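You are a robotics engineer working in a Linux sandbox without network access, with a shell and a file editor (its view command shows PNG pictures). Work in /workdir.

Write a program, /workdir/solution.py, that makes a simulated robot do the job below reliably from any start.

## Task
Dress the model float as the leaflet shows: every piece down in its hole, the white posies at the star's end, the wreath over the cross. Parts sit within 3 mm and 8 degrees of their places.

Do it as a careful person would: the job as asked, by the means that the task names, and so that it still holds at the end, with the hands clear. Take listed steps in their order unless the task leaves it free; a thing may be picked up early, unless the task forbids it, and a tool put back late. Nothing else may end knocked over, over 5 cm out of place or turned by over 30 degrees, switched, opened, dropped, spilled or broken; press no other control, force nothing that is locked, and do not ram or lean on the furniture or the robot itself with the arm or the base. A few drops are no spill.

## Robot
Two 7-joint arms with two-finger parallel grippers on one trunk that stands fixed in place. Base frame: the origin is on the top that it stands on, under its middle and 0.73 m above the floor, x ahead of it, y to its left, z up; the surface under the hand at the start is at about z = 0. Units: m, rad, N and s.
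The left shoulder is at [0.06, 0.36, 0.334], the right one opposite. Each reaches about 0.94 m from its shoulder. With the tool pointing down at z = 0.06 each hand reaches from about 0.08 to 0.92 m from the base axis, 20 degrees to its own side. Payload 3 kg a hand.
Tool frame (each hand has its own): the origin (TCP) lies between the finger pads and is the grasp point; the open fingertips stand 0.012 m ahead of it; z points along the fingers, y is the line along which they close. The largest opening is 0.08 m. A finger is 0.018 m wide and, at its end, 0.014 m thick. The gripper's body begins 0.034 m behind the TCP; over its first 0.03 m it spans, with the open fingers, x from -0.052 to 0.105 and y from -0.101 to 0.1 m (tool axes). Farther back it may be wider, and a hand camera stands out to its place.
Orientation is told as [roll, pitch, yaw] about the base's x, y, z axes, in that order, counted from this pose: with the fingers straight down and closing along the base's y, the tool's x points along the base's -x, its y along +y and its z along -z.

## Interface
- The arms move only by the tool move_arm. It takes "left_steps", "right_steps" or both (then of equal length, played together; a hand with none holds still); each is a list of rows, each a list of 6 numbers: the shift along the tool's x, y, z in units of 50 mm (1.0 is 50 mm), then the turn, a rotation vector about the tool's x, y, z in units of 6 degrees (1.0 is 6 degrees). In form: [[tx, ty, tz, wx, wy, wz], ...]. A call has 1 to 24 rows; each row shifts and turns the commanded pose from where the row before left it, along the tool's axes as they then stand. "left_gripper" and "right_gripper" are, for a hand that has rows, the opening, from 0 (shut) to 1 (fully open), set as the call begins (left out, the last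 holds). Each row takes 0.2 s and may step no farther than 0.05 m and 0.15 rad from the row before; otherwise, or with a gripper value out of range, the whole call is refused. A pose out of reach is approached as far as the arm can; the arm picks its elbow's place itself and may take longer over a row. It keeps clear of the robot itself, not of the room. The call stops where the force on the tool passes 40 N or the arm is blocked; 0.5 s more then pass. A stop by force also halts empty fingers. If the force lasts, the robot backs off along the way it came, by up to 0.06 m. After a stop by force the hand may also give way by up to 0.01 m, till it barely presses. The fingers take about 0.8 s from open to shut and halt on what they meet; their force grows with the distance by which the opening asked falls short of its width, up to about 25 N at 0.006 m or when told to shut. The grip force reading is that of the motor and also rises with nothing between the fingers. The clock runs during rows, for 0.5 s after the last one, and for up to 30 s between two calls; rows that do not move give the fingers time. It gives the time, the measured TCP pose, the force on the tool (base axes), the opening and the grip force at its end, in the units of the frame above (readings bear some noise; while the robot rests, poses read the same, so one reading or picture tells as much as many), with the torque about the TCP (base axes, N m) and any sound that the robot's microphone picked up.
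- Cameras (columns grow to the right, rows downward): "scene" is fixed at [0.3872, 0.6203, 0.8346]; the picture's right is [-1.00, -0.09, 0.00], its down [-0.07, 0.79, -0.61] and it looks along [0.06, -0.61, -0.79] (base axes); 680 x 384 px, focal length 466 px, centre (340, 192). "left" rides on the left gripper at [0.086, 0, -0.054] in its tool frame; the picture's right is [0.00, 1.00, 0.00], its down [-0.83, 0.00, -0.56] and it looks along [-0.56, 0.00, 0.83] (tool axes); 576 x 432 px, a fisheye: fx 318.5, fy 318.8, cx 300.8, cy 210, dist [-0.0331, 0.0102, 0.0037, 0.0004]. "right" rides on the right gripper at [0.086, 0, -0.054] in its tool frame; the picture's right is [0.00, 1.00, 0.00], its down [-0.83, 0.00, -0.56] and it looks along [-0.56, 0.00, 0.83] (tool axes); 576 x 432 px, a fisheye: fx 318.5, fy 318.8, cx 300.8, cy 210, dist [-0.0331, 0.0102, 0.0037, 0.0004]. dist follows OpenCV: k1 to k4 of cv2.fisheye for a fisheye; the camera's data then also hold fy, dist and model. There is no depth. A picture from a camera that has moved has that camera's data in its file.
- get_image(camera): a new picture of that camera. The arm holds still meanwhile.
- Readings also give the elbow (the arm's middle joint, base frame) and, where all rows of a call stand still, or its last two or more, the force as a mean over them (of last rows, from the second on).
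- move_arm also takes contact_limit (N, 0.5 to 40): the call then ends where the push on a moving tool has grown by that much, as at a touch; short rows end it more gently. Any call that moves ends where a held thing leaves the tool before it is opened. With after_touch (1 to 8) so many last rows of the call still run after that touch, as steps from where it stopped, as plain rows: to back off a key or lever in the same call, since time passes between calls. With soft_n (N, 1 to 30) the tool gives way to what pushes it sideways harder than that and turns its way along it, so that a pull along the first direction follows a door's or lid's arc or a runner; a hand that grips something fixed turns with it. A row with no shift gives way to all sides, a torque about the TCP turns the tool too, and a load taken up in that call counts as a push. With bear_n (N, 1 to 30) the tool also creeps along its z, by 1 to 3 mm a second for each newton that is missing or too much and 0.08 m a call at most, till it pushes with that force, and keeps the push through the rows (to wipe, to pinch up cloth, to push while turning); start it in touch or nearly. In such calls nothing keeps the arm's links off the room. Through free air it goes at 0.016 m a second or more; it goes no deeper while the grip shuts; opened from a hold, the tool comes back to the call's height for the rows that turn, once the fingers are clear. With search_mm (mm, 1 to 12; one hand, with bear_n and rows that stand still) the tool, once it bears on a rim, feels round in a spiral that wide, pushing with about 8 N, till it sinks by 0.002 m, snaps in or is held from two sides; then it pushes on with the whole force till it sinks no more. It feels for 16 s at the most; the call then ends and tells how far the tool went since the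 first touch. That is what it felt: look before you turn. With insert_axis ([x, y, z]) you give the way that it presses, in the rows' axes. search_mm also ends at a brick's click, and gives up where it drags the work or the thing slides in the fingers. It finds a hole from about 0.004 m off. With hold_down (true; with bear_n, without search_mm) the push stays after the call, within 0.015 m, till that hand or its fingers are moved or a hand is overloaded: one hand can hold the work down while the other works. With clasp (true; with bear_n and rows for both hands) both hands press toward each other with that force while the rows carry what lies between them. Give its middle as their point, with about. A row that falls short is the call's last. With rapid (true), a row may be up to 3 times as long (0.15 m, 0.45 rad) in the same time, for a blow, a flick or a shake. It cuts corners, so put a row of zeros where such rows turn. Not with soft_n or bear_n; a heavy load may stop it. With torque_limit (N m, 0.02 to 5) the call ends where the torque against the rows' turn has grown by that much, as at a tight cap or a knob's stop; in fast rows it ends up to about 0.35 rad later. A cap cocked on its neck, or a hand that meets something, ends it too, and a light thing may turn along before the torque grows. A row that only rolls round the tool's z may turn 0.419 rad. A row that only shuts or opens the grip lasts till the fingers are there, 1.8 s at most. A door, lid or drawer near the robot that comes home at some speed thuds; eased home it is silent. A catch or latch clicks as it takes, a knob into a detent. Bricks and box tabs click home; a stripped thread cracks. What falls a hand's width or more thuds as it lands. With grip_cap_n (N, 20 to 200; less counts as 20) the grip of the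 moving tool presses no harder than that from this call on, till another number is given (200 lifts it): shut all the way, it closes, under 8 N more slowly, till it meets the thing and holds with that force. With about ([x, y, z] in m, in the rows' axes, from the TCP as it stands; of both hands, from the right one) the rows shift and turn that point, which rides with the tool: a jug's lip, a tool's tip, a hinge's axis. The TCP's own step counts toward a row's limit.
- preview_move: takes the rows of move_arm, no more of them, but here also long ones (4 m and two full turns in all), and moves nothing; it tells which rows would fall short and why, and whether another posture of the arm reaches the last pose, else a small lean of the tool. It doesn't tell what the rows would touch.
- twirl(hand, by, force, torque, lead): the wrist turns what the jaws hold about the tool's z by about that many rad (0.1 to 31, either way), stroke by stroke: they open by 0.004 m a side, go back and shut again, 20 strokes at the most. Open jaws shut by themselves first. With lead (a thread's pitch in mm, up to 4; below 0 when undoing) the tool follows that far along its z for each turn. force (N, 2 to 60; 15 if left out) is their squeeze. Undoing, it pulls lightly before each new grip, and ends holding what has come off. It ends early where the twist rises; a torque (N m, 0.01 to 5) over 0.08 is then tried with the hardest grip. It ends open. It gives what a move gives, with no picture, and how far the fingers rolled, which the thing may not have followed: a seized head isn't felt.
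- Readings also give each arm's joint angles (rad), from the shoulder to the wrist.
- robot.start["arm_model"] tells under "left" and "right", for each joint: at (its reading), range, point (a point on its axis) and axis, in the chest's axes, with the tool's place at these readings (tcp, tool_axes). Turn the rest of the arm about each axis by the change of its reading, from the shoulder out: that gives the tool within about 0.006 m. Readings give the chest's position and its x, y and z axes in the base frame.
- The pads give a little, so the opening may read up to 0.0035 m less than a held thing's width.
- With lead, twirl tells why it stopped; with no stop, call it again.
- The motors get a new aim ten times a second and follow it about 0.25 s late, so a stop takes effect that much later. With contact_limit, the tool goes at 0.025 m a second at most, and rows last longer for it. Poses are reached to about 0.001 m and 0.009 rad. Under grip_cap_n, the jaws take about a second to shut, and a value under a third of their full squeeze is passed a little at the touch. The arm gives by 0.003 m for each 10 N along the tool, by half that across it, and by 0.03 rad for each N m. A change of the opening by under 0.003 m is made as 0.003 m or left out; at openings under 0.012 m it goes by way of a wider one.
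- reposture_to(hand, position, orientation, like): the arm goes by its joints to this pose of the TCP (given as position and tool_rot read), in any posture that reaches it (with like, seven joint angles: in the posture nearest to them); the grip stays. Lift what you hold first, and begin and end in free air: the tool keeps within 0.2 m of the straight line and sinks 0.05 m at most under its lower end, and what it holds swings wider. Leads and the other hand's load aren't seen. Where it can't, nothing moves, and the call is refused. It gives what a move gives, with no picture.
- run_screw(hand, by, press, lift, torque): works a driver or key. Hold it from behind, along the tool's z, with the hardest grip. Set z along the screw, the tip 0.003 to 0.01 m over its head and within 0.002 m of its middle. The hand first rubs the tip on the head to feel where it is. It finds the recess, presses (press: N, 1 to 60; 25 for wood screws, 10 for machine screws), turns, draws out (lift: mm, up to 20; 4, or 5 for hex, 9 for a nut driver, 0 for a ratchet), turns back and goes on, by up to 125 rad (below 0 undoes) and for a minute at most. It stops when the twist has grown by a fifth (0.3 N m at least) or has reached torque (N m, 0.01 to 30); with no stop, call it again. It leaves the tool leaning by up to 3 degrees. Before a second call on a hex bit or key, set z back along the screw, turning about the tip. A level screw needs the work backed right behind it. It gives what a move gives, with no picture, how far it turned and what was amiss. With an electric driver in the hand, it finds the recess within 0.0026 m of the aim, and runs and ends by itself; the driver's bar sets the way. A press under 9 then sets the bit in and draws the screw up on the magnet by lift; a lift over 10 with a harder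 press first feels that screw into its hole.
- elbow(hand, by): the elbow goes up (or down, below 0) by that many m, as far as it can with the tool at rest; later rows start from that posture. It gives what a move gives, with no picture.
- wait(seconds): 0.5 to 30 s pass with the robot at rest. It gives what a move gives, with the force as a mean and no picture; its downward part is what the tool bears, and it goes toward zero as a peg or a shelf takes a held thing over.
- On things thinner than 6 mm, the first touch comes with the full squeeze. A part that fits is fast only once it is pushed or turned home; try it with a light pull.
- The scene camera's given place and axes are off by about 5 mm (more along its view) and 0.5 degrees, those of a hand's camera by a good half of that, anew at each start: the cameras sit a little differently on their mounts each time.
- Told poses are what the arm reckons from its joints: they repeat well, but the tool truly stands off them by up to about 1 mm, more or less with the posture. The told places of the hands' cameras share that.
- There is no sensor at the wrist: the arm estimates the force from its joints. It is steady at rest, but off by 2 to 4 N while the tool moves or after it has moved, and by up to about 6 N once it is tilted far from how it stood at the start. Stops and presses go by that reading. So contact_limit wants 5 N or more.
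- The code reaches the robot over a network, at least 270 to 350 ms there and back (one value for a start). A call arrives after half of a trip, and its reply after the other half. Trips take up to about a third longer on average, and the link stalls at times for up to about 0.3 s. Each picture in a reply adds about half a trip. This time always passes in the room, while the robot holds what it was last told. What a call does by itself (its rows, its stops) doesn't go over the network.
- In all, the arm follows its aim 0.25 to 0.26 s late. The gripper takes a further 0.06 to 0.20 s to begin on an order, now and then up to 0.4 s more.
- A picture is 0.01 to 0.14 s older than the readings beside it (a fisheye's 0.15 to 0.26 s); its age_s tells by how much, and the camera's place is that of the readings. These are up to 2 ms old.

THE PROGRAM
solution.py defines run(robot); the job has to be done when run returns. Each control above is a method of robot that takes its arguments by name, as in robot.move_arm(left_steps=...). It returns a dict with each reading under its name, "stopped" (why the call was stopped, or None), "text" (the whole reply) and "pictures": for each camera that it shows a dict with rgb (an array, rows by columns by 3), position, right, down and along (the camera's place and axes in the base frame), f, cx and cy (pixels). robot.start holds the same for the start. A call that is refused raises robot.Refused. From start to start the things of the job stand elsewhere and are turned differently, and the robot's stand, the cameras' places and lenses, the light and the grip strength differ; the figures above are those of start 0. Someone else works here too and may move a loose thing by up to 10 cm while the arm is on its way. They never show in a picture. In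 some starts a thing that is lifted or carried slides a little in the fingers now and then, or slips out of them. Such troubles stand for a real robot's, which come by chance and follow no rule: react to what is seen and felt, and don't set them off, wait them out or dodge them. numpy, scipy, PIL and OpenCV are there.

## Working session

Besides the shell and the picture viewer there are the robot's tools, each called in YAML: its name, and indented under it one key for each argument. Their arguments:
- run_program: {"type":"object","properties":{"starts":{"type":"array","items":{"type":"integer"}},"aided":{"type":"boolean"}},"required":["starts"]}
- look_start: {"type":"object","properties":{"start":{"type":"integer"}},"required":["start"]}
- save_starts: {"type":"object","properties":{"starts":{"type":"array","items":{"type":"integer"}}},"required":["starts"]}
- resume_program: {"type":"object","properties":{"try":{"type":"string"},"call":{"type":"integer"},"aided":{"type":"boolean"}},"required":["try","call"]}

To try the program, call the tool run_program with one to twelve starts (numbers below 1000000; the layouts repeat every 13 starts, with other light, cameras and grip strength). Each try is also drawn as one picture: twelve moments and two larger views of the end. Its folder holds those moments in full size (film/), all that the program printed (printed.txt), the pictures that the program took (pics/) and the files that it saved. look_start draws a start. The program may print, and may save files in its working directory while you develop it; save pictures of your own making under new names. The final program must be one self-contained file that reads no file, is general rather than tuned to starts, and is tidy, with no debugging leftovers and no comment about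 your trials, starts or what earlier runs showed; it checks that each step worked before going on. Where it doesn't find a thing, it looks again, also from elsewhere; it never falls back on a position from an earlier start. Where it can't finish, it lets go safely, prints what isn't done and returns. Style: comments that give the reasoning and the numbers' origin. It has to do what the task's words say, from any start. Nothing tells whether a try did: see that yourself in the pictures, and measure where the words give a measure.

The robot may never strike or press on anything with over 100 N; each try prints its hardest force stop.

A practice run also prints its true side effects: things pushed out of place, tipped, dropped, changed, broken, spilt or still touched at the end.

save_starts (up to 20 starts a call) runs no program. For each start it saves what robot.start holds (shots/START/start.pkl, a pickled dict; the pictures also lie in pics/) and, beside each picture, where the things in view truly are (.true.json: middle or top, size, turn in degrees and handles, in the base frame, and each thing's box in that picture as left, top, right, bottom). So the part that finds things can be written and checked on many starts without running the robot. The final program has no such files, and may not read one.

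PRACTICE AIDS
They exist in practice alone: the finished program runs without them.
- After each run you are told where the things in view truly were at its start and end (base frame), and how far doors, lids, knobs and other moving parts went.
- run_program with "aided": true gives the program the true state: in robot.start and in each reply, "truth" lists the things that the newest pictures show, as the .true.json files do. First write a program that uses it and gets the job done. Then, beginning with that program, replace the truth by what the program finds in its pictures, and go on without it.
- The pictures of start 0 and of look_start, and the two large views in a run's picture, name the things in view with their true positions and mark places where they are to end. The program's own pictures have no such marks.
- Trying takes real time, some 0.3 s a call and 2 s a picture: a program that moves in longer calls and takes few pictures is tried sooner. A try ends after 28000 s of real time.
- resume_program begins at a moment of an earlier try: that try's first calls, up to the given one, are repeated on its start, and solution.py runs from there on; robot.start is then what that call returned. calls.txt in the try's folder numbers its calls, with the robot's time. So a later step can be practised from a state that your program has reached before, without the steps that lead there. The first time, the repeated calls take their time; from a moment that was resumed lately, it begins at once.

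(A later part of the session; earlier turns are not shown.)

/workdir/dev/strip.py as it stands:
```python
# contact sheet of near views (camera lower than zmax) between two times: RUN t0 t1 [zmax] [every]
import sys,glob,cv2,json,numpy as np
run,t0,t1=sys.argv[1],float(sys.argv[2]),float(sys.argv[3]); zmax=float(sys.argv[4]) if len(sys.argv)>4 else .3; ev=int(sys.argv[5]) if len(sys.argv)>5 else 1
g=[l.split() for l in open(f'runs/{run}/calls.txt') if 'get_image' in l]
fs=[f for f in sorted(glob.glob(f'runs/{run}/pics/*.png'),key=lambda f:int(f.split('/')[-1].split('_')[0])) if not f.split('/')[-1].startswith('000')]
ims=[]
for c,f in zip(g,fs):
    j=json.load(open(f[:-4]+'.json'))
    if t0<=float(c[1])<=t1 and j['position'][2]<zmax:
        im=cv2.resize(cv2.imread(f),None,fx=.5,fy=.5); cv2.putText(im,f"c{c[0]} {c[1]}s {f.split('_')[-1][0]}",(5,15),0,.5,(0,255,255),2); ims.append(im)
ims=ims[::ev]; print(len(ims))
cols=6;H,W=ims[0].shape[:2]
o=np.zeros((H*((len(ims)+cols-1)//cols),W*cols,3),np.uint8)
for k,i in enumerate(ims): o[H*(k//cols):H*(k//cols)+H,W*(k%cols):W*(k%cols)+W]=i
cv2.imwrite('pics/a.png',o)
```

View /workdir/pics/slips041.png

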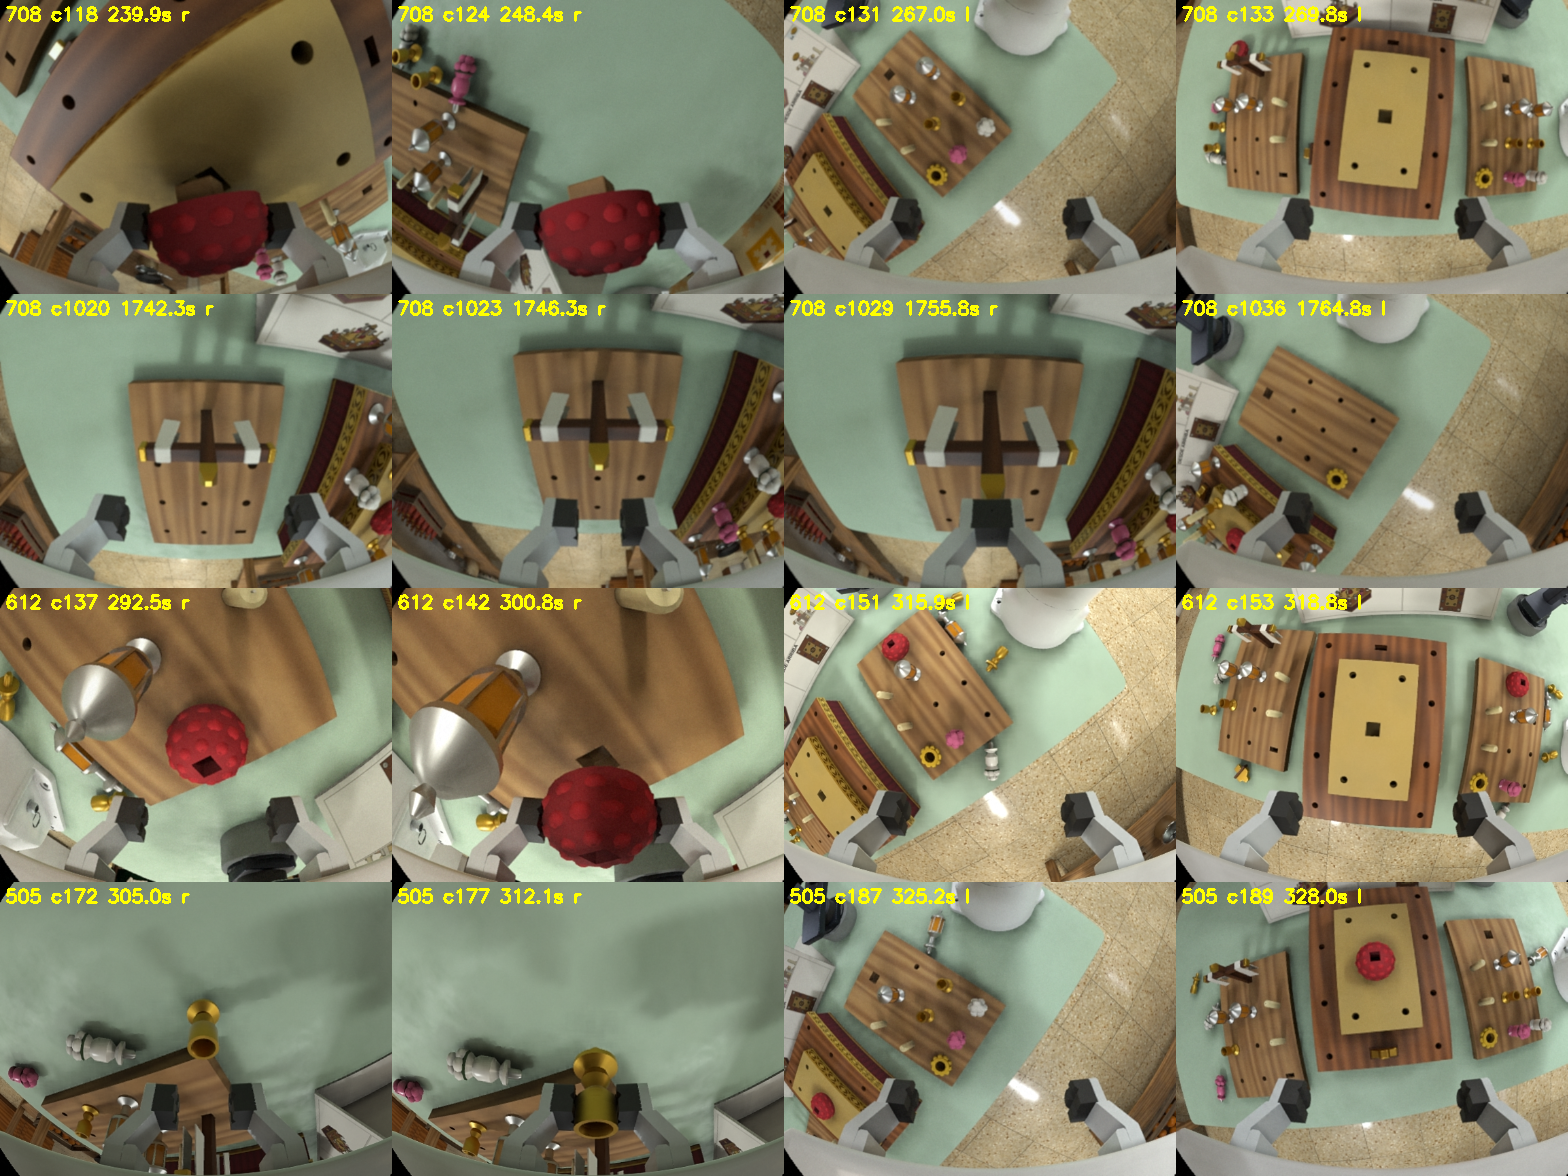

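```bash
cd /workdir && python dev/strip.py 041_start50708 1205 1385 0.7 1 && cp pics/a.png pics/lantern50708.png
```

```text
26
```

View /workdir/pics/lantern50708.png

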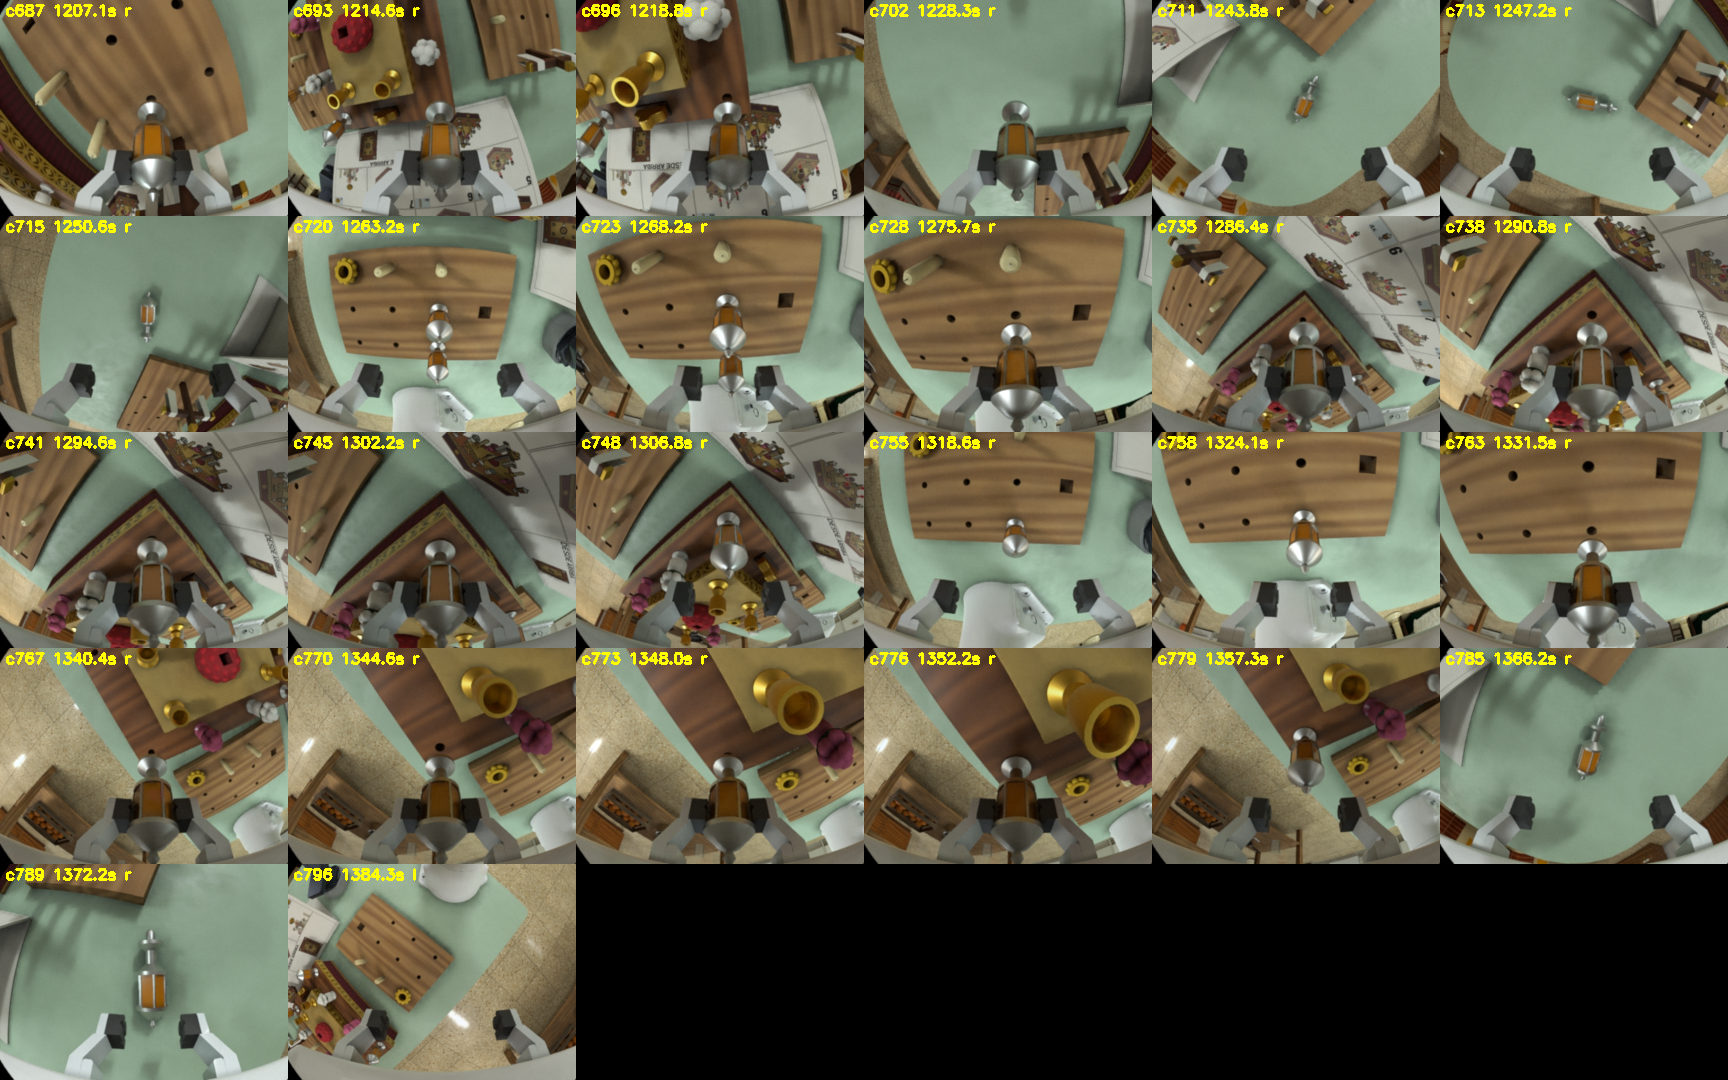

